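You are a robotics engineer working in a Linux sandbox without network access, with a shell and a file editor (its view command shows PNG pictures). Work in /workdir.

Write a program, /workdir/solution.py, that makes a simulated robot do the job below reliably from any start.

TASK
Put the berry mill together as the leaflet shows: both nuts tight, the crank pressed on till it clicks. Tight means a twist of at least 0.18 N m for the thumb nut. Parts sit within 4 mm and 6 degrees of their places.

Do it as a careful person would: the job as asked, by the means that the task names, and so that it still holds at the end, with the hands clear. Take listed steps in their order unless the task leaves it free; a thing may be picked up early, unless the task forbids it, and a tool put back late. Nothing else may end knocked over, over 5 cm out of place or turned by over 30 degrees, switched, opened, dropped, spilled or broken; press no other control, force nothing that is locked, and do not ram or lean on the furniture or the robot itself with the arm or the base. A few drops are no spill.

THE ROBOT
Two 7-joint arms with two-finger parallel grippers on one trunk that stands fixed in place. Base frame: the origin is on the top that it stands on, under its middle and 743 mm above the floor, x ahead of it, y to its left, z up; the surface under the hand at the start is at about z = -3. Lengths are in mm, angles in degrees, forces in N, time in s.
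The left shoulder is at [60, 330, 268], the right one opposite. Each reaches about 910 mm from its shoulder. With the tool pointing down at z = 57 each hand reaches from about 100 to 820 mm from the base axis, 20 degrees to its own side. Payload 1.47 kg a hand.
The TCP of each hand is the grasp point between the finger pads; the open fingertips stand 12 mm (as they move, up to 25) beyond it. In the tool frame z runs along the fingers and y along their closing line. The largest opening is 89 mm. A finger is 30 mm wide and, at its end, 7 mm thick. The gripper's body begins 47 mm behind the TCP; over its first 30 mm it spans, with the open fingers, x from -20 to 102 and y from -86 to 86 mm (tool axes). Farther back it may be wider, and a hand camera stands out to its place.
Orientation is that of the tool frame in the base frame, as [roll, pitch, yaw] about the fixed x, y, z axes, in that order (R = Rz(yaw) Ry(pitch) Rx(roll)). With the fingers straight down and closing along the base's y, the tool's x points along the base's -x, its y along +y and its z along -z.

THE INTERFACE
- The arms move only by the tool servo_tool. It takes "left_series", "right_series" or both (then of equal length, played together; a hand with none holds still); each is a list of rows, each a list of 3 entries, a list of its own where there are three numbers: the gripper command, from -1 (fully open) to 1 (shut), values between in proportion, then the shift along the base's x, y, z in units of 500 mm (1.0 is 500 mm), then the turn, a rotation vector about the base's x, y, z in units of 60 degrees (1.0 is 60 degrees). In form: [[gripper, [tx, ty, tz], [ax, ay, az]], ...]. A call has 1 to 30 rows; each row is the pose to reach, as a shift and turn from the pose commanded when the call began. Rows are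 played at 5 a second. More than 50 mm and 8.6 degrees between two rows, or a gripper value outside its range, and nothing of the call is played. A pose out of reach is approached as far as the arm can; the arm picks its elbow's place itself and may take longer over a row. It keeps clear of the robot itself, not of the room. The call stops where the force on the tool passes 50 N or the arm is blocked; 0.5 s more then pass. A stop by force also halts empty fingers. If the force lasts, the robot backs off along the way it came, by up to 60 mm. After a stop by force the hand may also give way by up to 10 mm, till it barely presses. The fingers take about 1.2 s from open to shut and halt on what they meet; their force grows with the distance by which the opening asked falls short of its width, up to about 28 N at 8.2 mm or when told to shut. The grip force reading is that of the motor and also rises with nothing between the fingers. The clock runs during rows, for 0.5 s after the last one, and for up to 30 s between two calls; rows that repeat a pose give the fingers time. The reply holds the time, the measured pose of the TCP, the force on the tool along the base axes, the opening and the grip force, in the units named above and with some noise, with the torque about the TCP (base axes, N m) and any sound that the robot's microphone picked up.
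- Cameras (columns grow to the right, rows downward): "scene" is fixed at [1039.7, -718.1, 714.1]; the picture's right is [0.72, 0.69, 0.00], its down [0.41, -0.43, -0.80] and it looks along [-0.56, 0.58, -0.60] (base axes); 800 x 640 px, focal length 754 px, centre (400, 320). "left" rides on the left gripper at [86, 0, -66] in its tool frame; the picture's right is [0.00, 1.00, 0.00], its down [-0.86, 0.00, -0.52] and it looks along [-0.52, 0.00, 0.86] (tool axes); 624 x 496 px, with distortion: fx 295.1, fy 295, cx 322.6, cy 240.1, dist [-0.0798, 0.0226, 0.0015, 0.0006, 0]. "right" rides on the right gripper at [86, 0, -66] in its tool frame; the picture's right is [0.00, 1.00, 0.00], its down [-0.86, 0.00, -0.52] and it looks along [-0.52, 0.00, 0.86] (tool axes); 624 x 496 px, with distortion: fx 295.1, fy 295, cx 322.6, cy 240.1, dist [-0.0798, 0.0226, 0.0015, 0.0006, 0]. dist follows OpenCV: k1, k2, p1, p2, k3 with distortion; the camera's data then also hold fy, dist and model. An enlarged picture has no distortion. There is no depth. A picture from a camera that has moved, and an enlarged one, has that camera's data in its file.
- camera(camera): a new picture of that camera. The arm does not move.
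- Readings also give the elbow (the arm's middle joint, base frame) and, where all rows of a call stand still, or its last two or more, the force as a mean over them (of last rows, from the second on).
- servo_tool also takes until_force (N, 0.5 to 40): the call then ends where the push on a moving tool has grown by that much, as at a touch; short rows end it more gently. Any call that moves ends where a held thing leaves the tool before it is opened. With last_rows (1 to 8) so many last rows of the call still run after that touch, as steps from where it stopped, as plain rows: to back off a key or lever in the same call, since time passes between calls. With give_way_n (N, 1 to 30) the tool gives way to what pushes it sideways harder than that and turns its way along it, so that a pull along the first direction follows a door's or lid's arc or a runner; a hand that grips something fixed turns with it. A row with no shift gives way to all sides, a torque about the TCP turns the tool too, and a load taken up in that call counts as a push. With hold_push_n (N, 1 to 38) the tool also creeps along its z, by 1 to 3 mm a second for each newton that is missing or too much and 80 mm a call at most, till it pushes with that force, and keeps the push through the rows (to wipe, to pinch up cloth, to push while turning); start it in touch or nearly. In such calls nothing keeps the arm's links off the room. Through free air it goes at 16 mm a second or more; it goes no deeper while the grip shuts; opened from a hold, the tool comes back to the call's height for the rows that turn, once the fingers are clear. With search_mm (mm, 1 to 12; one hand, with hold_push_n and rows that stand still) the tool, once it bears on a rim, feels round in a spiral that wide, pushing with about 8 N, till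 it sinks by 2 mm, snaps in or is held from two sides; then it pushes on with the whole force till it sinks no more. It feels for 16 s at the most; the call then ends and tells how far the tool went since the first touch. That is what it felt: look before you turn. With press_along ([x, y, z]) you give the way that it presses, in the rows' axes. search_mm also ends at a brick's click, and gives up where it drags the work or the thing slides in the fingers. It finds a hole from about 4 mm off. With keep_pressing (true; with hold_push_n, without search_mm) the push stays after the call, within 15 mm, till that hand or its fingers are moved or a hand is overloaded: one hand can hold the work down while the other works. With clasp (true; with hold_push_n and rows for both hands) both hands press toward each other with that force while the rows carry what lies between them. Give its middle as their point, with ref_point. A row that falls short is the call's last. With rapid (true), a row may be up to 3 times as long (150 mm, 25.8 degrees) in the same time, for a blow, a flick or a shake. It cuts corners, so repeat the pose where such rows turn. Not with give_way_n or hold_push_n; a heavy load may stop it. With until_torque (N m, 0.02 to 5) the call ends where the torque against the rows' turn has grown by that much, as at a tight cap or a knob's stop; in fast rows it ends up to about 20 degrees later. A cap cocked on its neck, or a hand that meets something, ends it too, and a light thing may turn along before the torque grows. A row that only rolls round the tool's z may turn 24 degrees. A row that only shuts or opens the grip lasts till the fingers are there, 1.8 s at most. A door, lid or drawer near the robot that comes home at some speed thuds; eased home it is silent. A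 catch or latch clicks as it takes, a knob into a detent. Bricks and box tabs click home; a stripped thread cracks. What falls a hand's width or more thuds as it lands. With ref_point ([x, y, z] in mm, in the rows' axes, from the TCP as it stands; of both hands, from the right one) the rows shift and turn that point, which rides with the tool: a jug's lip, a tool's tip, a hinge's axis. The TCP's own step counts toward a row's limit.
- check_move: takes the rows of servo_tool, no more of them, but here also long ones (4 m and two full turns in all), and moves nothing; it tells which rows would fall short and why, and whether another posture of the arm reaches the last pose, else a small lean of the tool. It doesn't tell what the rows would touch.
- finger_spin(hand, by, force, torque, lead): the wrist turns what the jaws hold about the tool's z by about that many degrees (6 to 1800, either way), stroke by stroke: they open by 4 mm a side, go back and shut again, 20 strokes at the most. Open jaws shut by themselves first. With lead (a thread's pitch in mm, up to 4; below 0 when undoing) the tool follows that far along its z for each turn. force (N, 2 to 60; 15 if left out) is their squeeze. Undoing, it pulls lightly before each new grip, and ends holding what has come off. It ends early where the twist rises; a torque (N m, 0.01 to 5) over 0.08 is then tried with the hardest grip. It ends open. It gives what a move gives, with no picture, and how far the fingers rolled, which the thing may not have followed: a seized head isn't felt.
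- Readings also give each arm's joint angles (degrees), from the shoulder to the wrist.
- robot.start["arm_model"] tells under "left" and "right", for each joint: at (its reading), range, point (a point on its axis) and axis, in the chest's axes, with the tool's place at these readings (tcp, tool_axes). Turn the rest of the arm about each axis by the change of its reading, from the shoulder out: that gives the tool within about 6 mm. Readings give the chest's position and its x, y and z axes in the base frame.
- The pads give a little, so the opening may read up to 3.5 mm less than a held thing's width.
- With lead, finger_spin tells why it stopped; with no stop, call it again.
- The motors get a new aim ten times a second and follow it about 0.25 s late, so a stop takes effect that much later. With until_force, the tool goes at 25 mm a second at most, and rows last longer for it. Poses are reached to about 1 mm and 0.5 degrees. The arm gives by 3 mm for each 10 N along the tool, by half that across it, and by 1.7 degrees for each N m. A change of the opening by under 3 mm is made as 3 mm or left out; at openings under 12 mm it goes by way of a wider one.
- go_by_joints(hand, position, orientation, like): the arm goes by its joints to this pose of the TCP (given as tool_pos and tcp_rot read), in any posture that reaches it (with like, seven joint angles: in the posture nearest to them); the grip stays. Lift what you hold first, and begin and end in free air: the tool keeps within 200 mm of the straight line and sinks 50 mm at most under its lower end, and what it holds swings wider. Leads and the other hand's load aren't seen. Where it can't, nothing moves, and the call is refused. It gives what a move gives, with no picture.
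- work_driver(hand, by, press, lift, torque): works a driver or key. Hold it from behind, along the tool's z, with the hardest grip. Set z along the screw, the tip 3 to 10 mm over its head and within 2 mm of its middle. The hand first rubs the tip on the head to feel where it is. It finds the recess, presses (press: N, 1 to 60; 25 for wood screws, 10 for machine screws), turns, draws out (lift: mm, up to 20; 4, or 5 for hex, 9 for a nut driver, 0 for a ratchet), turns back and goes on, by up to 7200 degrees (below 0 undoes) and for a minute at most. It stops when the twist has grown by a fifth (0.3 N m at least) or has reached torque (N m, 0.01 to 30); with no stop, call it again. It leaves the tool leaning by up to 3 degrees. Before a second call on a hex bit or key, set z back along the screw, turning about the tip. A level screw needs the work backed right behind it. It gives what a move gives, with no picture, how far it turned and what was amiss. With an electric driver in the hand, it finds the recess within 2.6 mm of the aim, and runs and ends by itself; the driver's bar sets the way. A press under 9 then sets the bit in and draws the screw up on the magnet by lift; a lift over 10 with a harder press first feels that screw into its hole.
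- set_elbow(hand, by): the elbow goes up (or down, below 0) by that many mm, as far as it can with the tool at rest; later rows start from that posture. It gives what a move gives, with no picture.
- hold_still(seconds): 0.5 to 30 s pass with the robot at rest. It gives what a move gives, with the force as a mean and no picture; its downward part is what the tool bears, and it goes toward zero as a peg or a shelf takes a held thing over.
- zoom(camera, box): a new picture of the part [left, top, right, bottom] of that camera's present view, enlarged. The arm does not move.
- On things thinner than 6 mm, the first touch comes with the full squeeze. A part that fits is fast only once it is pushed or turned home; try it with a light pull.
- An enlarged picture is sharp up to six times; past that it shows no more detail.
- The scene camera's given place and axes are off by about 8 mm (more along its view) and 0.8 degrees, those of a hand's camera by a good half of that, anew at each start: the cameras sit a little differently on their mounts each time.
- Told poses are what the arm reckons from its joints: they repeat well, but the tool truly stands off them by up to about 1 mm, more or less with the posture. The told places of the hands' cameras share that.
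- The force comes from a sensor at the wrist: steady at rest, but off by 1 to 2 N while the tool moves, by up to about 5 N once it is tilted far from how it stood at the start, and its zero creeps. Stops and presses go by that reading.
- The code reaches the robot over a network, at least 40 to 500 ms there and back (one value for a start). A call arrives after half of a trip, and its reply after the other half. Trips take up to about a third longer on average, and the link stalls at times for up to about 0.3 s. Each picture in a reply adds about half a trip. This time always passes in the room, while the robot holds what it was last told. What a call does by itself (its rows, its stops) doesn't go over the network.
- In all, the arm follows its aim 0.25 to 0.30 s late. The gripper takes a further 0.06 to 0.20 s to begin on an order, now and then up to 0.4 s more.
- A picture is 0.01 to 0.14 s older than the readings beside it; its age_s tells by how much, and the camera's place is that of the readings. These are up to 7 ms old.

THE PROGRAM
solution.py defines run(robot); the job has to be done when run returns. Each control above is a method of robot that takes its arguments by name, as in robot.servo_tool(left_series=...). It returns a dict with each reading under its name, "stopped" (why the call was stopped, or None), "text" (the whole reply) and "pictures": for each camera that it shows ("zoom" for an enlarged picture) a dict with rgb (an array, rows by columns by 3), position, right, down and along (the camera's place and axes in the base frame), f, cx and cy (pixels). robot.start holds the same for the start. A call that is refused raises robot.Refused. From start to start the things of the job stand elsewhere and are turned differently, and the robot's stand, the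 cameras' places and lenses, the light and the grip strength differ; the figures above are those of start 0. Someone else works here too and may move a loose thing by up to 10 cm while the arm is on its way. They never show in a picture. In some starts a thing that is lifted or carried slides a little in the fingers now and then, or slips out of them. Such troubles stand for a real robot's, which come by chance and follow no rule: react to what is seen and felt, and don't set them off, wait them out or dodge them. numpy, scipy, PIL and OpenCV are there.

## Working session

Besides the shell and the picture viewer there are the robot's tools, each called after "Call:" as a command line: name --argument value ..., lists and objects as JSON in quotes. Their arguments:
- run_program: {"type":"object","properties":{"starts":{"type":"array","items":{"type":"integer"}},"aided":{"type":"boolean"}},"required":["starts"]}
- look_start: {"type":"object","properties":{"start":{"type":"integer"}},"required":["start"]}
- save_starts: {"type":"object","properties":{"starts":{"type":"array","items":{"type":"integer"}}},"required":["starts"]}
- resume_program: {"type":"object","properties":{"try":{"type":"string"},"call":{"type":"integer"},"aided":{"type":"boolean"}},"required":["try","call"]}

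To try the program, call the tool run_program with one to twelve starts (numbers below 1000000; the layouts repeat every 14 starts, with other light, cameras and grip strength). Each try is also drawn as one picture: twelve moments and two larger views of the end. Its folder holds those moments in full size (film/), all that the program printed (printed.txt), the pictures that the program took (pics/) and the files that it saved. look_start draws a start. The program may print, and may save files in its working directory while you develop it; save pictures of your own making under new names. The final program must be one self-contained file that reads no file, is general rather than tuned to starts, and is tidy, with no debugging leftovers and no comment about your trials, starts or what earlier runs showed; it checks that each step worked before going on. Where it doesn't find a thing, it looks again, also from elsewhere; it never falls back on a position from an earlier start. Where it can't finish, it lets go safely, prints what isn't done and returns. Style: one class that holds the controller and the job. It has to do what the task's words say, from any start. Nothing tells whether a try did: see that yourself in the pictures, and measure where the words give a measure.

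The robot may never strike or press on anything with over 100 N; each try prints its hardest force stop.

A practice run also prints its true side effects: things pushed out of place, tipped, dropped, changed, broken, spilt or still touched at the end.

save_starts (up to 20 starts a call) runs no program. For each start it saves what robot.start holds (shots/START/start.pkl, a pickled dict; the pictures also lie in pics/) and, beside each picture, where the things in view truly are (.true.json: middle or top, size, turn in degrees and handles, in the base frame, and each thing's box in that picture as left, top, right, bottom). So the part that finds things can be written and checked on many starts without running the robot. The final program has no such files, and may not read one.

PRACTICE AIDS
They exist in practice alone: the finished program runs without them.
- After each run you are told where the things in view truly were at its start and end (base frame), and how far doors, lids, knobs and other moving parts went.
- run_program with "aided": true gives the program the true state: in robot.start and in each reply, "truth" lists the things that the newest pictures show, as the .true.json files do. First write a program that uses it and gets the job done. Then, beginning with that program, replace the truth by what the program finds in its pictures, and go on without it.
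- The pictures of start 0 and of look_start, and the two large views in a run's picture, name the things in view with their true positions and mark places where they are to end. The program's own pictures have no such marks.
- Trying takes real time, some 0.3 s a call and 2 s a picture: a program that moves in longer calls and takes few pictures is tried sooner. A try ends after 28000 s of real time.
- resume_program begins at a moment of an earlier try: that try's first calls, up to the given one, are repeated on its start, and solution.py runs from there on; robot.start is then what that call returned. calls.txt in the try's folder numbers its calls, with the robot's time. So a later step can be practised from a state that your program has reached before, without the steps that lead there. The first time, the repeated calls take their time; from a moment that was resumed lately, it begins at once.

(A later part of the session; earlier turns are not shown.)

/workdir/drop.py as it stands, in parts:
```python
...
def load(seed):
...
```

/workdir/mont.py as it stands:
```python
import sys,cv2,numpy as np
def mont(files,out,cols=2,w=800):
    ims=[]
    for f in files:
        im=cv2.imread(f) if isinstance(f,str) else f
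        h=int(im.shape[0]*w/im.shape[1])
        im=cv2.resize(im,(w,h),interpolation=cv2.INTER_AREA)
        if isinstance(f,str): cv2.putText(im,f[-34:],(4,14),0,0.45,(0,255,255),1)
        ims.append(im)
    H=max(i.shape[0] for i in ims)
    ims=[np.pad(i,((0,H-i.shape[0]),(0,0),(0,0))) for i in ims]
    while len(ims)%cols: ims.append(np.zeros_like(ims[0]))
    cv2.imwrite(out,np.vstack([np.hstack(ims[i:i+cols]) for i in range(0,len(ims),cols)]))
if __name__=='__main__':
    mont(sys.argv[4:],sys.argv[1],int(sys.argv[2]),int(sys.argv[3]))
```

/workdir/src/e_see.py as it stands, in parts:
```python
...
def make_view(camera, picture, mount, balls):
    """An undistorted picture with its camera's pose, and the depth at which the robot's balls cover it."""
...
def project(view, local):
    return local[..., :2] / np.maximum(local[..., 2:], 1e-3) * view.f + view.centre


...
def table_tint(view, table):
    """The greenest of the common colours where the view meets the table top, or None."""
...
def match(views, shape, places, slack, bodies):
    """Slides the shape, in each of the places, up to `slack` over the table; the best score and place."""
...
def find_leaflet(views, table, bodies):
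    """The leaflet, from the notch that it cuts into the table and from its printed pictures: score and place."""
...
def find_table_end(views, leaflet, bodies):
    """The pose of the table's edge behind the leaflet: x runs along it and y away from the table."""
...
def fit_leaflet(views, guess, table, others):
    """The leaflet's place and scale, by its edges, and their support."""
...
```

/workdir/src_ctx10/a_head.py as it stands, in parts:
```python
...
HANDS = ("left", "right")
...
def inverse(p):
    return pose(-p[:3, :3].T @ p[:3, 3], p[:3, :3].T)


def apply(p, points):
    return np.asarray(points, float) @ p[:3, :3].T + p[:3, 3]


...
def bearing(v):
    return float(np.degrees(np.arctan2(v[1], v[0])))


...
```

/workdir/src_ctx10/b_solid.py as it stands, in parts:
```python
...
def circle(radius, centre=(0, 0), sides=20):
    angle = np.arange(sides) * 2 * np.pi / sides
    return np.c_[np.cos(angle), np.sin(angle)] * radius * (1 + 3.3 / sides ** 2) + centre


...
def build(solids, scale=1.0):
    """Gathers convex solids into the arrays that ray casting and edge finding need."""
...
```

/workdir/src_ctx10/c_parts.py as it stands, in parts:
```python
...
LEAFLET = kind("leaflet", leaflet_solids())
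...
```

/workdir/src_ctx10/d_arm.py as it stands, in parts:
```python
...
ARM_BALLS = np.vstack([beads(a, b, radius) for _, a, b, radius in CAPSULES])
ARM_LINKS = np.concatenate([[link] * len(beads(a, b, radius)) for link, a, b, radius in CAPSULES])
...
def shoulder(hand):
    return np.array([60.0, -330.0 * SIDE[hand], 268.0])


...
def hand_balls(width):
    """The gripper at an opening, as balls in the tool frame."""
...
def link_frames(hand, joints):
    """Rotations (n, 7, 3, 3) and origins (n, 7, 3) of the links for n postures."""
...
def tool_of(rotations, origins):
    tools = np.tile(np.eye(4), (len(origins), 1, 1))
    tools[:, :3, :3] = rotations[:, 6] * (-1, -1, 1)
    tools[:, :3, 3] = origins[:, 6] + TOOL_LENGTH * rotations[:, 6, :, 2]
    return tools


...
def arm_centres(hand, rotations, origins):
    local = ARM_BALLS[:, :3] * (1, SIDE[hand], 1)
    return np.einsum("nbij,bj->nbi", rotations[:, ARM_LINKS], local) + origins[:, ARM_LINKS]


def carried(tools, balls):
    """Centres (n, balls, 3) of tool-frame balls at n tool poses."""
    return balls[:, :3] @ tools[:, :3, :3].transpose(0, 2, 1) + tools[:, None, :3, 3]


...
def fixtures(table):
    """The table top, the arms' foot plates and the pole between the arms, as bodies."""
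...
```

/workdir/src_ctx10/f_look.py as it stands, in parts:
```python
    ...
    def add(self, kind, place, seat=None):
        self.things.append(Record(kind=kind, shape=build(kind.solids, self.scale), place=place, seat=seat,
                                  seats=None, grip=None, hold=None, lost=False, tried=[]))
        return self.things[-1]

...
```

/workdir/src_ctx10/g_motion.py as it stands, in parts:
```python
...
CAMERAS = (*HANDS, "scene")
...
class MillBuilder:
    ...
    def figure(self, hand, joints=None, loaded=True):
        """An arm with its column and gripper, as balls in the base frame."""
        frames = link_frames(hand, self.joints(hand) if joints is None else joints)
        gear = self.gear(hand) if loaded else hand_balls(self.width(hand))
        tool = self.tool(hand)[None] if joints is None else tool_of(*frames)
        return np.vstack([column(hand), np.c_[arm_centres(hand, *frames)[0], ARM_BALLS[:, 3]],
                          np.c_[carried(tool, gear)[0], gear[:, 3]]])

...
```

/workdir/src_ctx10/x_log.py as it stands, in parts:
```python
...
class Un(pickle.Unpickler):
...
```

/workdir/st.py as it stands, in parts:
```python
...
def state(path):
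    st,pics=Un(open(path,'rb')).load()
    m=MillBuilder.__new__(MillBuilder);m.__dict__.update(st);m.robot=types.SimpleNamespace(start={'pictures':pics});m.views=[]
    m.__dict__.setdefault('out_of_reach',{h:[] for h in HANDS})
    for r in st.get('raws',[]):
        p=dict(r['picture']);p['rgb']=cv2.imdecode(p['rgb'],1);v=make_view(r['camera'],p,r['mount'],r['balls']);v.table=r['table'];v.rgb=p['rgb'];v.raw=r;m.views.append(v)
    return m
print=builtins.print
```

View /workdir/v/a.png

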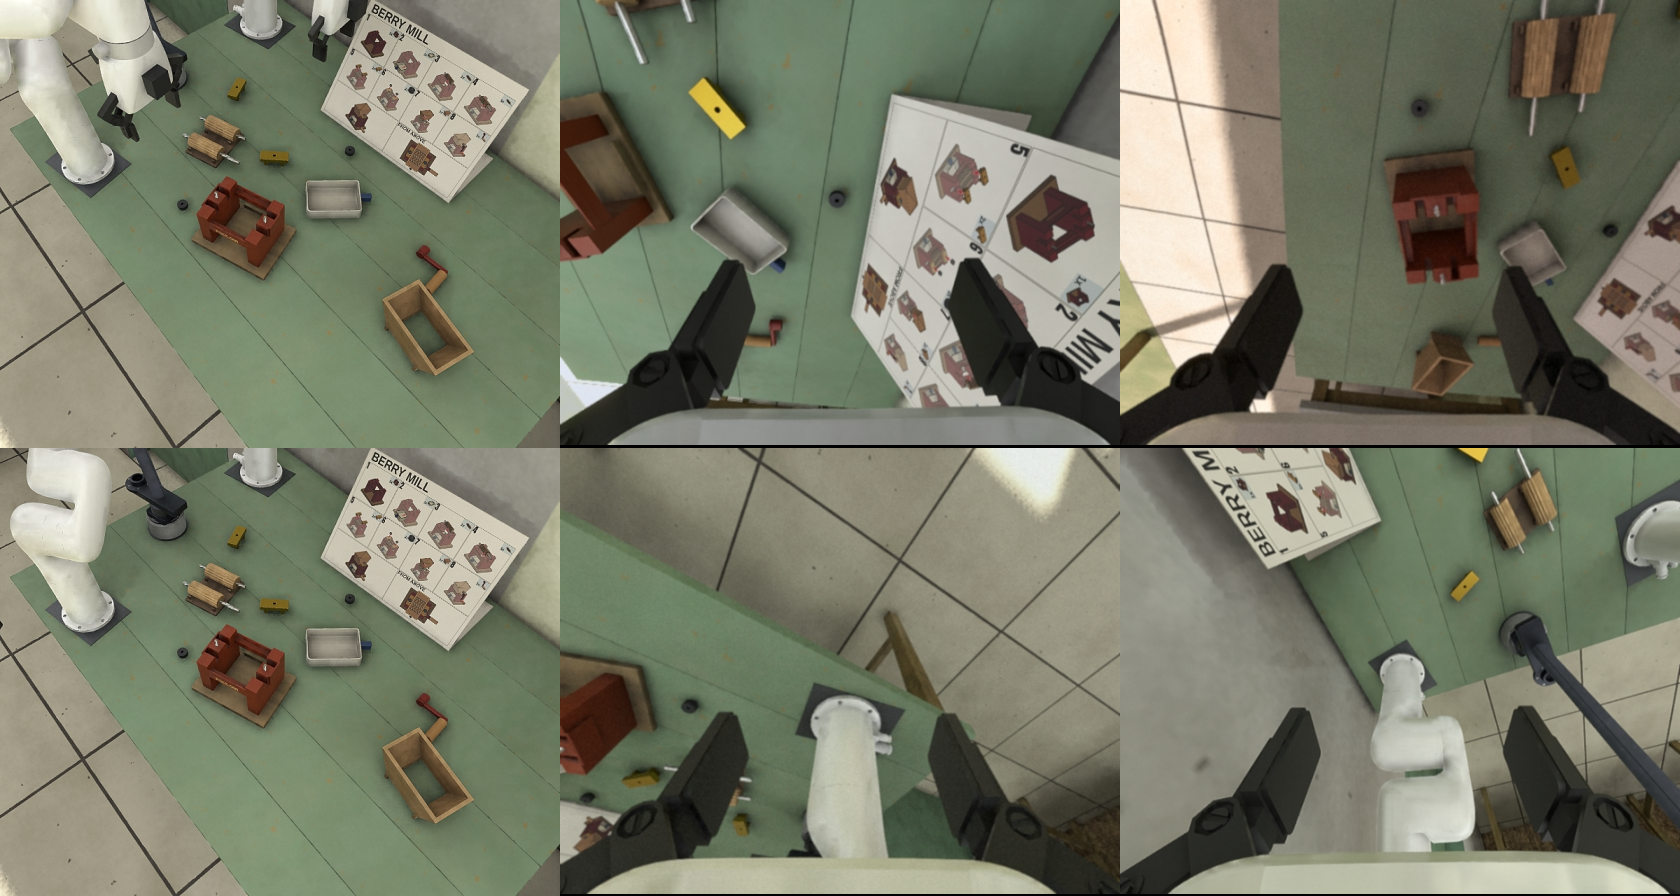

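```bash
cd /workdir && ls runs/048_start2822/st; cat st.py; cat src/d_arm.py | sed -n 1,110p; cat runs/048_start2822/pics/001_zoom.json | head -c 500; cat dry.py | head -50
```

```text
125.pkl
13.pkl
149.pkl
172.pkl
182.pkl
213.pkl
239.pkl
301.pkl
32.pkl
370.pkl
396.pkl
448.pkl
84.pkl
exec(open('solution.py').read())
import types
def state(path):
    st,pics=Un(open(path,'rb')).load()
    m=MillBuilder.__new__(MillBuilder);m.__dict__.update(st);m.robot=types.SimpleNamespace(start={'pictures':pics});m.views=[]
    m.__dict__.setdefault('out_of_reach',{h:[] for h in HANDS})
    for r in st.get('raws',[]):
        p=dict(r['picture']);p['rgb']=cv2.imdecode(p['rgb'],1);v=make_view(r['camera'],p,r['mount'],r['balls']);v.table=r['table'];v.rgb=p['rgb'];v.raw=r;m.views.append(v)
    return m
print=builtins.print
# -------------------------------------------------------------------- arms

SIDE = {"left": -1.0, "right": 1.0}
LINKS = np.array([(0, 0, 0), (0, 0, 0), (0, 0, 293), (52.5, 0, 0), (-77.5, 0, 342.5), (0, 0, 0), (-76, 0, 97)])
TOOL_LENGTH = 149.8
WRIST, FULL_STRETCH = 247.0, 722.0  # the wrist lies so far behind the TCP, and at most so far from the shoulder
LOWEST = np.array([-167.0, -108, -167, 30, -167, -86, -167])
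HIGHEST = np.array([167.0, 110, 167, 174, 167, 168, 167])
JOINT_WEIGHTS = np.array([1.0, 1.0, 0.7, 0.7, 0.4, 0.4, 0.2])
WIDEST = 89.0
CAMERA_MOUNT = pose((86, 0, -66), np.array([[0, -0.8552, -0.5183], [1, 0, 0], [0, -0.5183, 0.8552]]))
# The right arm's links as capsules (link, one end, other end, radius); the left is its mirror image.
CAPSULES = [
    (0, (0, -15, 0), (0, 80, 0), 53), (1, (0, 85, 0), (0, 75, 125), 49), (1, (0, 60, 130), (0, 0, 135), 51),
    (1, (0, 0, 170), (0, 0, 210), 48), (2, (15, 5, -50), (52, 15, 0), 49), (2, (52, -25, 0), (52, -62, 0), 47),
    (3, (-20, -65, 20), (-77, -65, 85), 44), (3, (-77, -30, 88), (-77, 0, 90), 45),
    (3, (-77, 0, 125), (-77, 0, 200), 44), (4, (0, -30, -110), (0, -60, -75), 36),
    (4, (0, -60, -40), (0, -58, 0), 39), (5, (0, -20, 0), (0, 15, 0), 45), (5, (-40, 0, 10), (-76, 0, 0), 45),
    (5, (-76, 0, 30), (-76, 0, 55), 43)]


def beads(a, b, radius, spacing=35):
    """Balls (x, y, z, radius) strung from a to b."""
    count = int(np.ceil(np.linalg.norm(np.subtract(a, b)) / spacing)) + 1
    return np.c_[np.linspace(a, b, count), np.full(count, radius)]


ARM_BALLS = np.vstack([beads(a, b, radius) for _, a, b, radius in CAPSULES])
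ARM_LINKS = np.concatenate([[link] * len(beads(a, b, radius)) for link, a, b, radius in CAPSULES])


def other(hand):
    return HANDS[1 - HANDS.index(hand)]


def shoulder(hand):
    return np.array([60.0, -330.0 * SIDE[hand], 268.0])


def column(hand):
    return beads(shoulder(hand) * (1, 1, 0.15), shoulder(hand) * (1, 1, 0.85), 53)


def fingertip(width):
    """How far the fingertips stand beyond the TCP at an opening."""
    return np.sqrt(56.0 ** 2 - (width / 2 - 7.5) ** 2) - 30.0


def hand_balls(width):
    """The gripper at an opening, as balls in the tool frame."""
    tip, pad = fingertip(width), width / 2
    knuckle = [np.interp(width, (0, 44, WIDEST), values) for values in ((44, 64, 77), (-43, -51, -68))]
    half = [(x, pad + 3.5, tip - 3.5, 3.5) for x in (-12.5, -4, 4, 12.5)]
    half += [(x, pad + 7, tip - back, 7) for x in (-9, 9) for back in (15, 27, 39)]
    half += [(x, pad + 12, tip - 46, 9) for x in (-6, 6)]
    half += [(0, pad + 24, tip - 57, 9), (0, *knuckle, 9)]
    half += [(x, y, -60, 14) for x in (-12, 12) for y in (12, 38)]
    half += [(0, 23, -92, 31), (0, 16, -130, 38), (0, 44, -169, 13), (-44, 6, -94, 17), (-44, 6, -112, 17)]
    centre = [(0, 0, -166, 41), (94, 0, -84, 21), (72, 0, -100, 9), (55, 0, -112, 9)]
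    return np.vstack([half, np.array(half) * (1, -1, 1, 1), centre])


def link_frames(hand, joints):
    """Rotations (n, 7, 3, 3) and origins (n, 7, 3) of the links for n postures."""
    angles = np.radians(np.atleast_2d(joints))
    rotations, origins = np.empty((len(angles), 7, 3, 3)), np.empty((len(angles), 7, 3))
    rotation, origin = np.tile(np.eye(3), (len(angles), 1, 1)), shoulder(hand)
    for i in range(7):
        origin = origin + rotation @ LINKS[i]
        a, b, angle = (2, 0, angles[:, i]) if i % 2 else (0, 1, angles[:, i] * SIDE[hand])
        cos, sin = np.cos(angle)[:, None], np.sin(angle)[:, None]
        rotation[:, :, a], rotation[:, :, b] = (cos * rotation[:, :, a] + sin * rotation[:, :, b],
                                                cos * rotation[:, :, b] - sin * rotation[:, :, a])
        rotations[:, i], origins[:, i] = rotation, origin
    return rotations, origins


def tool_of(rotations, origins):
    tools = np.tile(np.eye(4), (len(origins), 1, 1))
    tools[:, :3, :3] = rotations[:, 6] * (-1, -1, 1)
    tools[:, :3, 3] = origins[:, 6] + TOOL_LENGTH * rotations[:, 6, :, 2]
    return tools


def forward(hand, joints):
    return tool_of(*link_frames(hand, joints))


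def arm_centres(hand, rotations, origins):
    local = ARM_BALLS[:, :3] * (1, SIDE[hand], 1)
    return np.einsum("nbij,bj->nbi", rotations[:, ARM_LINKS], local) + origins[:, ARM_LINKS]


def carried(tools, balls):
    """Centres (n, balls, 3) of tool-frame balls at n tool poses."""
    return balls[:, :3] @ tools[:, :3, :3].transpose(0, 2, 1) + tools[:, None, :3, 3]


def lowest(tools, balls):
    return (carried(tools, balls)[..., 2] - balls[:, 3]).min(1)


def solve_joints(hand, tools, joints, rounds=25, wrap_wrist=False):
    """Damped least squares from the given postures to the tool poses; returns postures and success."""
    joints = np.array(joints, float)
    done, active = np.zeros(len(joints), bool), np.arange(len(joints))
    for _ in range(rounds):
        rotations, origins = link_frames(hand, joints[active])
        now, goal = tool_of(rotations, origins), tools[active]
        spin = Rotation.from_matrix(goal[:, :3, :3] @ now[:, :3, :3].transpose(0, 2, 1)).as_rotvec()
{"position": [892.8, -605.8, 962.0], "right": [0.7839, 0.6209, 0.0], "down": [0.5351, -0.6755, -0.5074], "along": [-0.315, 0.3977, -0.8617], "f": 700.6, "cx": 400.0, "cy": 320.0, "age_s": 0.034}import sys,pickle,time
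exec(open('solution.py').read())
from show import things
ROOMS=pickle.load(open('rooms.pkl','rb'))
class Refused(Exception): pass
class Fake:
    Refused=Refused
    def __init__(s,st):
        s.start=st;s.q={h:np.array(st[h+'_joint angles']) for h in HANDS};s.w={h:89. for h in HANDS};s.n=0;s.t=0
        st.update(s.state())
    def state(s,stop=None,text=''):
        d=dict(stopped=stop,text=text);s.n+=1
        for h in HANDS:
            T=forward(h,s.q[h])[0]
            d.update({h+'_tool_pos':T[:3,3].tolist(),h+'_tcp_rot':Rotation.from_matrix(T[:3,:3]).as_euler('xyz',degrees=True).tolist(),h+'_joint angles':s.q[h].tolist(),h+'_grip_width':s.w[h],h+'_force':[0,0,0]})
        return d
    def go_by_joints(s,hand,position,orientation,like): s.t+=1+np.abs(s.q[hand]-like).max()/40;s.q[hand]=np.array(like);return s.state()
    def servo_tool(s,**k):
        h='left' if 'left_series' in k else 'right';rows=k[h+'_series'];assert 1<=len(rows)<=30;T0=s.m.aim[h];last=np.zeros(6)
        for g,t,a in rows:
            st=np.r_[np.array(t)*500,np.array(a)*60];assert np.linalg.norm((st-last)[:3])<=50 and apart(nudge(st),nudge(last))[1]<=8.6,(st,last);last=st
            T=pose(T0[:3,3]+st[:3],nudge(st)[:3,:3]@T0[:3,:3]);q,ok=solve_joints(h,T[None],s.q[h][None]);s.q[h]=q[0]
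        if not ok[0]: print('  SHORT',h,apart(forward(h,q)[0],T),q.round())
        s.t+=len(rows)*.2+.5
        s.w[h]=(1-g)/2*89
        if g==1 and s.m.gw: s.w[h]=s.m.gw
        return s.state('touch' if k.get('until_force')==3 and s.m.tch else None,'heard: snap' if 'hold_push_n' in k and 'search_mm' not in k else '')
    def finger_spin(s,hand,by,**k):
        s.k=getattr(s,'k',0)+1;s.w[hand]=37.
        for a in (.3,.3,.4):
            q,ok=solve_joints(hand,(forward(hand,s.q[hand])[0]@turn(Z,by*a))[None],s.q[hand][None]);s.q[hand]=q[0]
            if not ok[0]: print('  SHORT spin')
        return s.state('torque asked for' if s.k%2==0 else None)
class Dry(Dev):
    gw=0;tch=False
    def call(s,c,**k): return MillBuilder.call(s,c,**k)
    def survey(s):
        s.truth(things(s.no));R=ROOMS[s.no%14 or 14];s.things=[t for t in s.things if t.kind is not LEAFLET]
        s.outline,s.wall=R['outline'],R['wall'];s.room=fixtures(s.table)+[(build(LEAFLET.solids,R['ls']),R['leaf']),(build([box((-3000,3000),(R['wallbox'],900),(-5,2000),WHITE)]),s.wall)]
        for h in HANDS: s.choose_rest(h)
        s.floor=s.table+105
    def sight(s,*a): pass
    def check_neighbours(s,*a): pass
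    def check_hold(s,*a): pass
    def find_again(s,t): t.lost=False
    def check_seat(s,t,h=None):
        t.seat=t.seats[len(t.seats)//2];t.place=s.frame.place@s.sized(t.seat);t.lost=False;return True
    def reach_for(s,w):
        s.gw=w.grip.width*s.scale;MillBuilder.reach_for(s,w);s.say(f'{w.thing.kind.name[:4]}:{w.hand[0]}{w.cost:.1f}')
    def lay(s,w): s.say(f'LAY{w.path.places[-1][:2,3].round().astype(int)}');MillBuilder.lay(s,w)
```

Call:
save_starts --starts '[2822]'

```text
shots/2822: start.pkl, pics/000_scene.true.json, pics/000_right.true.json, pics/000_left.true.json
```

```bash
cd /workdir && export OMP_NUM_THREADS=1 OPENBLAS_NUM_THREADS=1 && cat > t81.py <<'E'
exec(open('st.py').read())
np.set_printoptions(suppress=True,precision=1,linewidth=150)
for n in (13,32,84):
    m=state(f'runs/048_start2822/st/{n}.pkl')
    wb=m.room[-1][0].corners[:,1].min()
    print(n,'leaf',m.leaflet.place[:3,3],bearing(m.leaflet.place[:3,0]).round(1),m.leaflet.scale.round(3),'wall',m.wall[:3,3],bearing(m.wall[:3,0]).round(1),'box',wb.round(1),'table',np.round(m.table,1),'rest',m.rest['left'])
    print('   first',(apply(inverse(m.wall),m.first_figure[:,:3])[:,1]+m.first_figure[:,3]).max().round(1))
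    for q in ([27,-20,2,80,1,120,-1],[28,-25,4,88,2,115,0],[15,-57,17,136,10,89,27],[-27,-18,27,111,20,86,-92]):
        f=m.figure('left',np.array(q,float));l=apply(inverse(m.wall),f[:,:3]);d=l[:,1]+f[:,3];i=d.argmax()
        print('   ',q,d.max().round(1),f[i],'along',l[i,0].round())
st=pickle.load(open('shots/2822/start.pkl','rb'));print(st['left_joint angles'],st['left_elbow'])
E
python t81.py; sed -n 110,233p src/d_arm.py | grep -n "def \|\"\"\"" 
```

```text
20:def seed_postures(hand, tools, swivels):
21:    """Rough elbow-up postures (tools x swivels, 7) to start the solver from."""
43:def legs(hand, start, goal):
44:    """Postures that cut a joint move into pieces in which the tool keeps near a straight line and
45:    makes less than half a turn."""
57:def escapes(hand, postures, count, random):
58:    """Postures in which the tool stands somewhere above or ahead of where it does in the given ones."""
68:def shortest_path(nodes, links, free):
69:    """The shortest way from the first posture to the second, or None. Those two are linked to all the others,
70:    and each other to so many of its nearest; free(postures) tells where the arm may be."""
91:def awkwardness(joints):
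92:    """A cost that grows near joint ends and singular postures and with a swivelled elbow."""
100:def fixtures(table):
101:    """The table top, the arms' foot plates and the pole between the arms, as bodies."""
113:def facing_down(heading, tilt=0.0):
114:    """Tool rotation with the fingers down and the camera looking along the heading, tilted that way."""
118:def looking_at(target, distance, heading, dip):
119:    """The tool pose whose camera sees the target in its middle, `dip` degrees below level."""Traceback (most recent call last):
  File "/workdir/t81.py", line 6, in <module>
    print(n,'leaf',m.leaflet.place[:3,3],bearing(m.leaflet.place[:3,0]).round(1),m.leaflet.scale.round(3),'wall',m.wall[:3,3],bearing(m.wall[:3,0]).round(1),'box',wb.round(1),'table',np.round(m.table,1),'rest',m.rest['left'])
                                         ^^^^^^^^^^^^^^^^^^^^^^^^^^^^^^^^^^^^
AttributeError: 'float' object has no attribute 'round'
```

```bash
cd /workdir && export OMP_NUM_THREADS=1 OPENBLAS_NUM_THREADS=1 && sed -i 's/bearing(m.leaflet.place\[:3,0\]).round(1)/round(bearing(m.leaflet.place[:3,0]),1)/; s/bearing(m.wall\[:3,0\]).round(1)/round(bearing(m.wall[:3,0]),1)/' t81.py && python t81.py
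```

```text
13 leaf [623.6 245.    0. ] -6.9 0.972 wall [647.2 357.6   0. ] -11.9 box 10.0 table 0.0 rest [ 30. -20.   0.  80.   0. 120.   0.]
   first -44.9
    [27, -20, 2, 80, 1, 120, -1] -29.9 [ 43.3 406.  561.8  47. ] along -601.0
    [28, -25, 4, 88, 2, 115, 0] -24.6 [ 23.  415.6 557.3  47. ] along -623.0
    [15, -57, 17, 136, 10, 89, 27] -45.4 [-130.2  426.6  484.5   47. ] along -775.0
    [-27, -18, 27, 111, 20, 86, -92] -29.6 [374.9 344.7 597.   39. ] along -264.0
32 leaf [618.  238.4   0. ] -5.8 0.994 wall [639.6 351.4   0. ] -10.8 box 10.0 table 0.0 rest [ 30.  -5.   0.  60.   0. 125.   0.]
   first -27.8
    [27, -20, 2, 80, 1, 120, -1] -11.5 [ 43.3 406.  561.8  47. ] along -596.0
    [28, -25, 4, 88, 2, 115, 0] -5.8 [ 23.  415.6 557.3  47. ] along -618.0
    [15, -57, 17, 136, 10, 89, 27] -23.8 [-130.2  426.6  484.5   47. ] along -770.0
    [-27, -18, 27, 111, 20, 86, -92] -17.3 [374.9 344.7 597.   39. ] along -259.0
84 leaf [614.7 233.2  -1.6] -7.0 0.976 wall [636.6 351.2  -1.6] -10.5 box 10.0 table -1.6 rest [ 30.  -5.   0.  60.   0. 125.   0.]
   first -24.1
    [27, -20, 2, 80, 1, 120, -1] -7.4 [ 43.3 406.  561.8  47. ] along -593.0
    [28, -25, 4, 88, 2, 115, 0] -1.7 [ 23.  415.6 557.3  47. ] along -615.0
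    [15, -57, 17, 136, 10, 89, 27] -18.8 [-130.2  426.6  484.5   47. ] along -768.0
    [-27, -18, 27, 111, 20, 86, -92] -15.1 [374.9 344.7 597.   39. ] along -256.0
[35.1, -6.2, -5.6, 115.7, -0.6, 70.4, -150.3] [80.0, 321.9, 565.0]
```

```bash
cd /workdir && export OMP_NUM_THREADS=1 OPENBLAS_NUM_THREADS=1 && cat > t82.py <<'E'
exec(open('st.py').read())
import sys
from mont import mont
m=state(sys.argv[1]);print(len(m.views),[v.camera for v in m.views])
ims=[]
for i in map(int,sys.argv[2:]):
    v=m.views[i];im=np.sqrt(v.rgb[...,::-1]*255.).astype(np.uint8).copy()
    pts=apply(inverse(v.place)@m.wall,np.c_[np.arange(-1200,1200,20),np.zeros((120,2))])
    for q in project(v,pts[pts[:,2]>30]):
        if abs(q).max()<3000: cv2.circle(im,(int(q[0]),int(q[1])),2,(0,0,255),-1)
    ims.append(im)
mont(ims,'v/a.png',3,600)
E
python t82.py runs/048_start2822/st/32.pkl 0 2 3 4 6 7
```

```text
9 ['scene', 'right', 'left', 'right', 'right', 'right', 'left', 'left', 'left']
```

View /workdir/v/a.png

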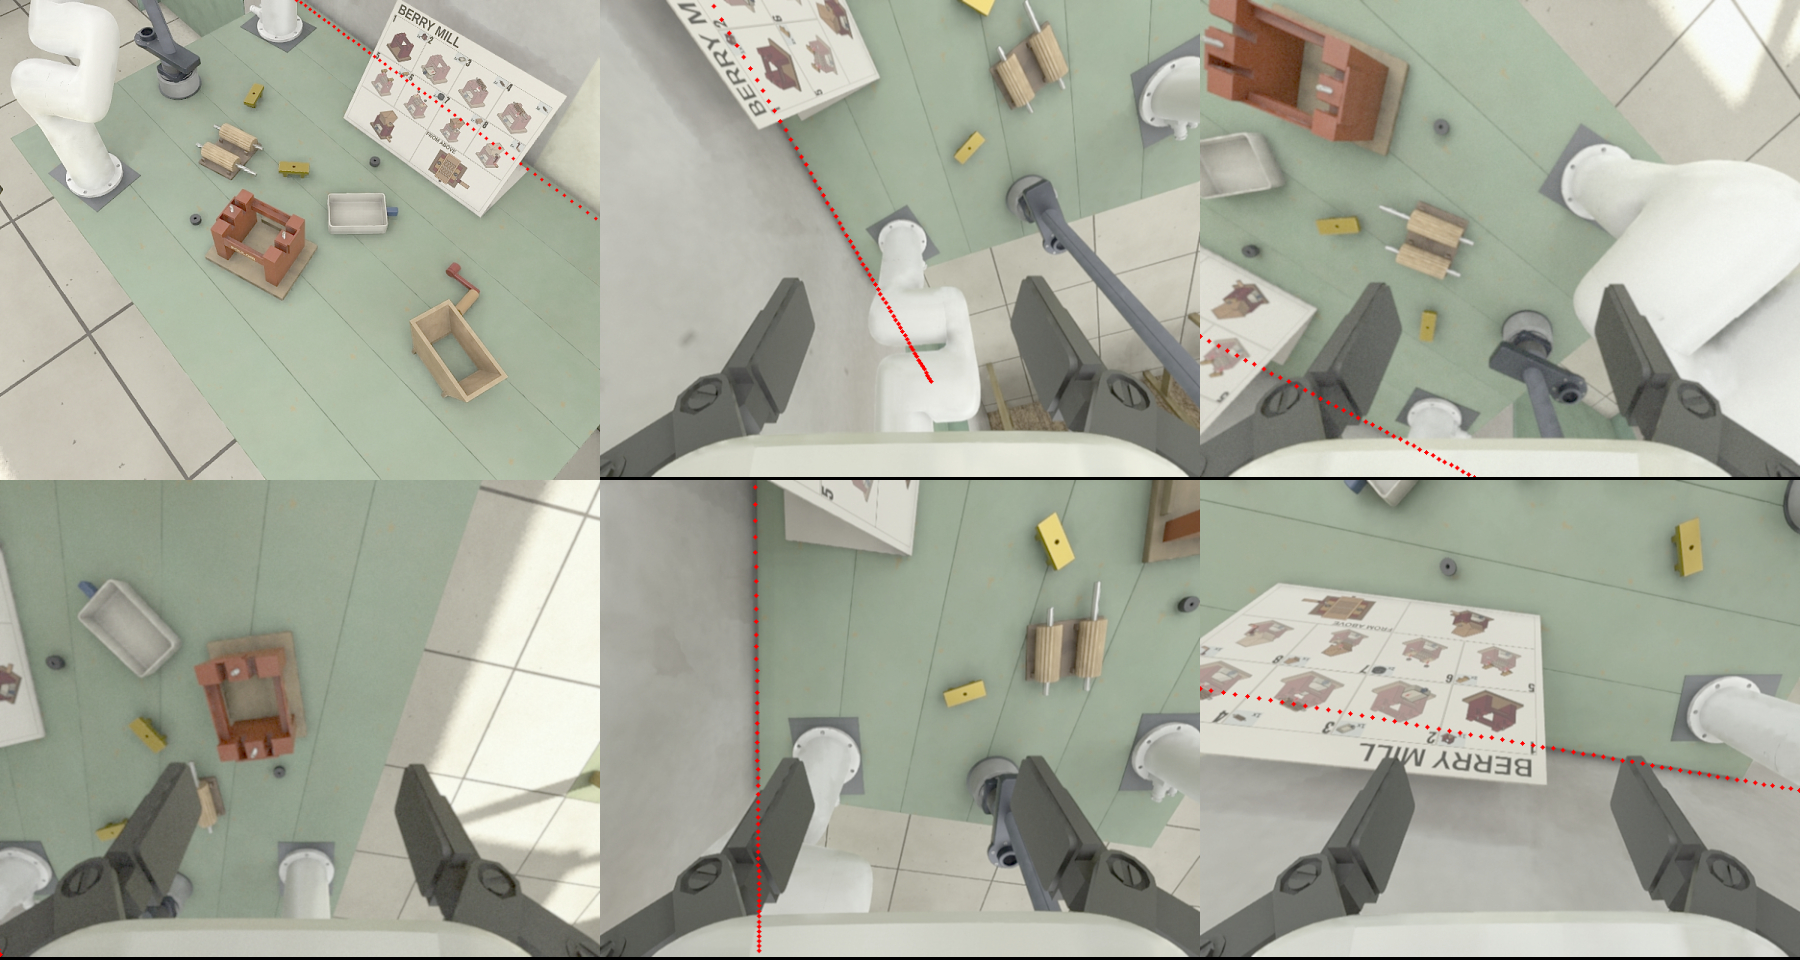

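```bash
cd /workdir && export OMP_NUM_THREADS=1 OPENBLAS_NUM_THREADS=1 && cat > t83.py <<'E'
exec(open('st.py').read())
import re,glob,os
rows=[]
for d in sorted(glob.glob('runs/0[2-4]*_start*')):
    sts=sorted(glob.glob(d+'/st/*.pkl'),key=lambda p:int(os.path.basename(p)[:-4]))
    if len(sts)<2 or not os.path.exists(d+'/dev.txt'): continue
    try: st,_=Un(open(sts[-1],'rb')).load()
    except Exception as e: continue
    if st.get('wall') is None: continue
    W=inverse(st['wall']);best={'arm':(-999,),'hand':(-999,)};last={}
    for l in open(d+'/dev.txt'):
        k=re.match(r' \. (\d+) .* ([lr]) \[.* w ([\d.]+) q (\[[^]]*\])',l)
        if not k: continue
        h='left' if k[2]=='l' else 'right';q=np.array(eval(k[4]),float)
        qs=np.linspace(last.get(h,q),q,8) if 'go_by' in l else q[None];last[h]=q
        fr=link_frames(h,qs);a=arm_centres(h,*fr);b=hand_balls(float(k[3]));g=carried(tool_of(*fr),b)
        for nm,c,r in (('arm',a,ARM_BALLS[:,3]),('hand',g,b[:,3])):
            y=c@W[1,:3]+W[1,3]+r;i=np.unravel_index(y.argmax(),y.shape)
            if y.max()>best[nm][0]: best[nm]=(round(y.max()),h[0],int(k[1]),int(ARM_LINKS[i[1]]) if nm=='arm' else 7,c[i].round().astype(int).tolist())
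    s=int(d.split('start')[1]);ff=st['first_figure']
    rows.append((s%14,d[5:],round(bearing(st['wall'][:3,0]),1),int(apply(W,shoulder('left'))[1]),int(apply(W,shoulder('right'))[1]),'first',int((apply(W,ff[:,:3])[:,1]+ff[:,3]).max()),best['arm'],best['hand'][:3]))
for r in sorted(rows):
    if max(r[7][0],r[8][0])>-22: print(*r)
print(len(rows))
E
python t83.py | sed 's/, /,/g'
```

```text
0 028_start0 -4.0 -155 -814 first -9 (-6,'l',63,2,[78,430,489]) (-9,'l',18)
0 029_start0 -4.0 -155 -813 first -9 (-10,'l',16,2,[-108,441,496]) (-13,'l',18)
0 031_start140 -3.3 -153 -812 first -20 (-17,'l',386,2,[80,417,495]) (-89,'l',18)
1 046_start2815 -91.8 -676 -655 first -288 (-50,'r',9,5,[620,-321,577]) (-12,'r',9)
2 029_start2 171.6 -813 -160 first -97 (-21,'r',229,1,[51,-420,382]) (-78,'r',235)
3 025_start3 -130.7 -820 -390 first -285 (-35,'r',630,5,[414,-395,639]) (-11,'r',34)
3 029_start3 -130.5 -820 -392 first -286 (-26,'r',904,5,[437,-383,408]) (-10,'r',37)
3 037_start157 -130.9 -823 -390 first -249 (-31,'r',432,5,[354,-471,461]) (-13,'r',372)
3 046_start2817 -130.6 -821 -391 first -197 (-39,'r',464,5,[511,-276,678]) (-16,'r',402)
4 024_start4 -43.3 -290 -770 first -150 (-32,'l',74,5,[319,378,523]) (-15,'l',158)
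4 029_start4 -43.3 -289 -769 first -150 (-14,'l',409,5,[238,479,715]) (-6,'l',584)
4 031_start144 -43.5 -293 -772 first -172 (-48,'l',393,4,[422,272,686]) (1,'l',392)
4 037_start186 -44.0 -298 -772 first -161 (-14,'l',19,5,[451,285,613]) (0,'l',532)
4 039_start200 -43.7 -294 -771 first -157 (-20,'l',436,5,[251,464,635]) (-4,'l',415)
4 046_start2818 -43.8 -296 -772 first -169 (-50,'l',40,5,[192,483,716]) (-5,'l',437)
4 048_start2832 -43.8 -295 -771 first -174 (-20,'l',19,5,[430,294,608]) (-10,'l',38)
5 039_start201 0.5 -152 -812 first -12 (-8,'l',78,2,[115,428,550]) (-50,'l',18)
7 025_start7 -134.0 -809 -351 first -212 (-26,'r',488,5,[319,-466,554]) (66,'r',34)
7 039_start203 -133.8 -810 -353 first -152 (-35,'r',154,5,[263,-513,464]) (-13,'r',517)
7 042_start2807 -133.9 -811 -353 first -193 (-35,'r',189,5,[305,-471,560]) (-14,'r',189)
7 046_start2807 -133.4 -812 -359 first -194 (-37,'r',273,5,[281,-500,575]) (-12,'r',132)
8 031_start148 -11.5 -137 -784 first -44 (-21,'l',102,2,[43,404,562]) (-66,'l',154)
8 032_start148 -11.3 -135 -782 first -42 (-9,'l',128,1,[79,406,463]) (-70,'l',17)
8 048_start2822 -10.5 -126 -774 first -24 (-2,'l',17,2,[23,416,557]) (-59,'l',29)
9 031_start149 -104.1 -812 -651 first -281 (-38,'r',673,5,[577,-603,606]) (-13,'r',90)
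9 048_start2823 -104.1 -809 -648 first -248 (-60,'r',12,5,[621,-329,577]) (-18,'r',12)
12 025_start12 -35.3 -250 -789 first -157 (-12,'l',249,2,[268,416,464]) (-98,'r',58)
12 037_start180 -34.6 -244 -787 first -136 (-12,'l',268,2,[225,439,491]) (-100,'r',60)
12 042_start2812 -34.8 -251 -793 first -157 (-14,'l',249,2,[280,409,463]) (-106,'r',61)
72
```

```bash
cd /workdir && export OMP_NUM_THREADS=1 OPENBLAS_NUM_THREADS=1 && cat > t84.py <<'E'
exec(open('st.py').read())
import re,glob,os,json,sys
rows=[]
ds=sorted(glob.glob('runs/03[1-9]_start*')+glob.glob('runs/04*_start*'));seen=set()
for d in ds:
    s=int(d.split('start')[1])
    sts=sorted(glob.glob(d+'/st/*.pkl'),key=lambda p:int(os.path.basename(p)[:-4]))
    if len(sts)<2 or s in seen or s%2!=int(sys.argv[1]) or not os.path.exists(d+'/pics/003_zoom.png'): continue
    try: st,_=Un(open(sts[-1],'rb')).load();s1,_=Un(open(sts[0],'rb')).load()
    except Exception as e: continue
    if s1.get('frame') is None or st['frame'] is None: continue
    seen.add(s)
    views=[]
    for i,c in enumerate(CAMERAS[::-1]):
        p=json.load(open(f'{d}/pics/00{i+1}_zoom.json'));p['rgb']=cv2.imread(f'{d}/pics/00{i+1}_zoom.png')[...,::-1]
        v=make_view(c,p,np.eye(4),st['first_figure']);v.table=table_tint(v,0.);views.append(v)
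    for v in views:
        if v.table is None: v.table=views[0].table
    score,place=find_leaflet(views,0.,fixtures(0.)[1:])
    lf=fit_leaflet(views,place,0.,[])
    w=find_table_end(views,lf.place,fixtures(0.)[1:]+[(build(LEAFLET.solids,lf.scale),lf.place)])
    W=st['wall'];near=max((apply(inverse(W),shoulder(h)) for h in HANDS),key=lambda p:p[1])
    pts=apply(W,np.array([[near[0],0,0],[0,0,0]]))
    print(s%14,s,'sh',int(near[1]),'score %.1f'%score,'first',(-apply(inverse(w),pts)[:,1]).round().astype(int),'second',(-apply(inverse(s1['wall']),pts)[:,1]).round().astype(int),flush=True)
E
(python t84.py 0 > o1.txt 2>&1 &  python t84.py 1 > o2.txt 2>&1; wait); sort -n -k1,1 -k2,2 o1.txt o2.txt | sed 's/  */ /g' | paste - - 
```

```text
0 140 sh -153 score 5.0 first [-21 -20] second [-16 -15]	0 2800 sh -152 score 7.8 first [-7 -7] second [-3 -3]
0 2814 sh -151 score 5.0 first [-3 -4] second [-7 -4]	1 141 sh -690 score 6.8 first [22 11] second [10 3]
1 2815 sh -655 score 7.6 first [46 40] second [52 38]	1 2829 sh -688 score 4.8 first [24 7] second [0 1]
2 142 sh -155 score 7.3 first [-26 -17] second [-6 -7]	2 156 sh -145 score 7.2 first [-24 -19] second [ -9 -12]
2 2816 sh -166 score 6.3 first [-29 -21] second [-20 -21]	2 2830 sh -160 score 6.3 first [-46 -45] second [ -4 -13]
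3 157 sh -390 score 6.8 first [-10 -6] second [ 3 -2]	3 2817 sh -391 score 8.1 first [-12 -11] second [-5 -7]
3 2831 sh -390 score 7.6 first [-19 -13] second [-10 -14]	4 144 sh -293 score 7.3 first [-6 -5] second [-1 1]
4 186 sh -298 score 7.4 first [22 22] second [1 3]	4 200 sh -294 score 5.9 first [ 6 10] second [-12 -7]
4 2818 sh -296 score 7.4 first [-21 -18] second [-4 -5]	4 2832 sh -295 score 7.7 first [2 0] second [3 2]
5 201 sh -152 score 6.5 first [9 7] second [10 9]	5 2819 sh -144 score 6.3 first [-17 -15] second [ 0 -1]
6 146 sh -623 score 6.2 first [2 1] second [2 1]	6 202 sh -623 score 6.4 first [-2 -3] second [5 4]
6 2820 sh -624 score 6.6 first [6 3] second [4 4]	7 203 sh -353 score 6.7 first [-1 0] second [13 8]
7 2807 sh -353 score 6.2 first [-7 2] second [-19 -13]	8 148 sh -137 score 7.0 first [-3 -1] second [1 2]
8 204 sh -129 score 7.7 first [-10 -12] second [-7 -6]	8 2808 sh -125 score 7.8 first [-19 -18] second [0 6]
9 149 sh -651 score 7.4 first [-6 -4] second [0 1]	9 191 sh -649 score 7.8 first [-9 -6] second [-2 0]
9 205 sh -650 score 6.5 first [ -8 -13] second [-4 2]	9 2809 sh -651 score 7.2 first [ 0 -3] second [ 3 -1]
9 2823 sh -648 score 7.2 first [12 15] second [8 9]	10 206 sh -724 score 5.9 first [-8 -5] second [1 3]
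10 2810 sh -723 score 6.5 first [-4 -6] second [1 0]	11 151 sh -170 score 7.0 first [ 7 -1] second [5 3]
11 2811 sh -169 score 7.9 first [-19 -8] second [-1 6]	12 180 sh -244 score 7.6 first [-1 -2] second [0 0]
12 2812 sh -251 score 6.3 first [4 4] second [-2 -2]	13 209 sh -155 score 6.4 first [-2 0] second [3 2]
13 2813 sh -152 score 6.5 first [-12 -5] second [-1 0]	
```

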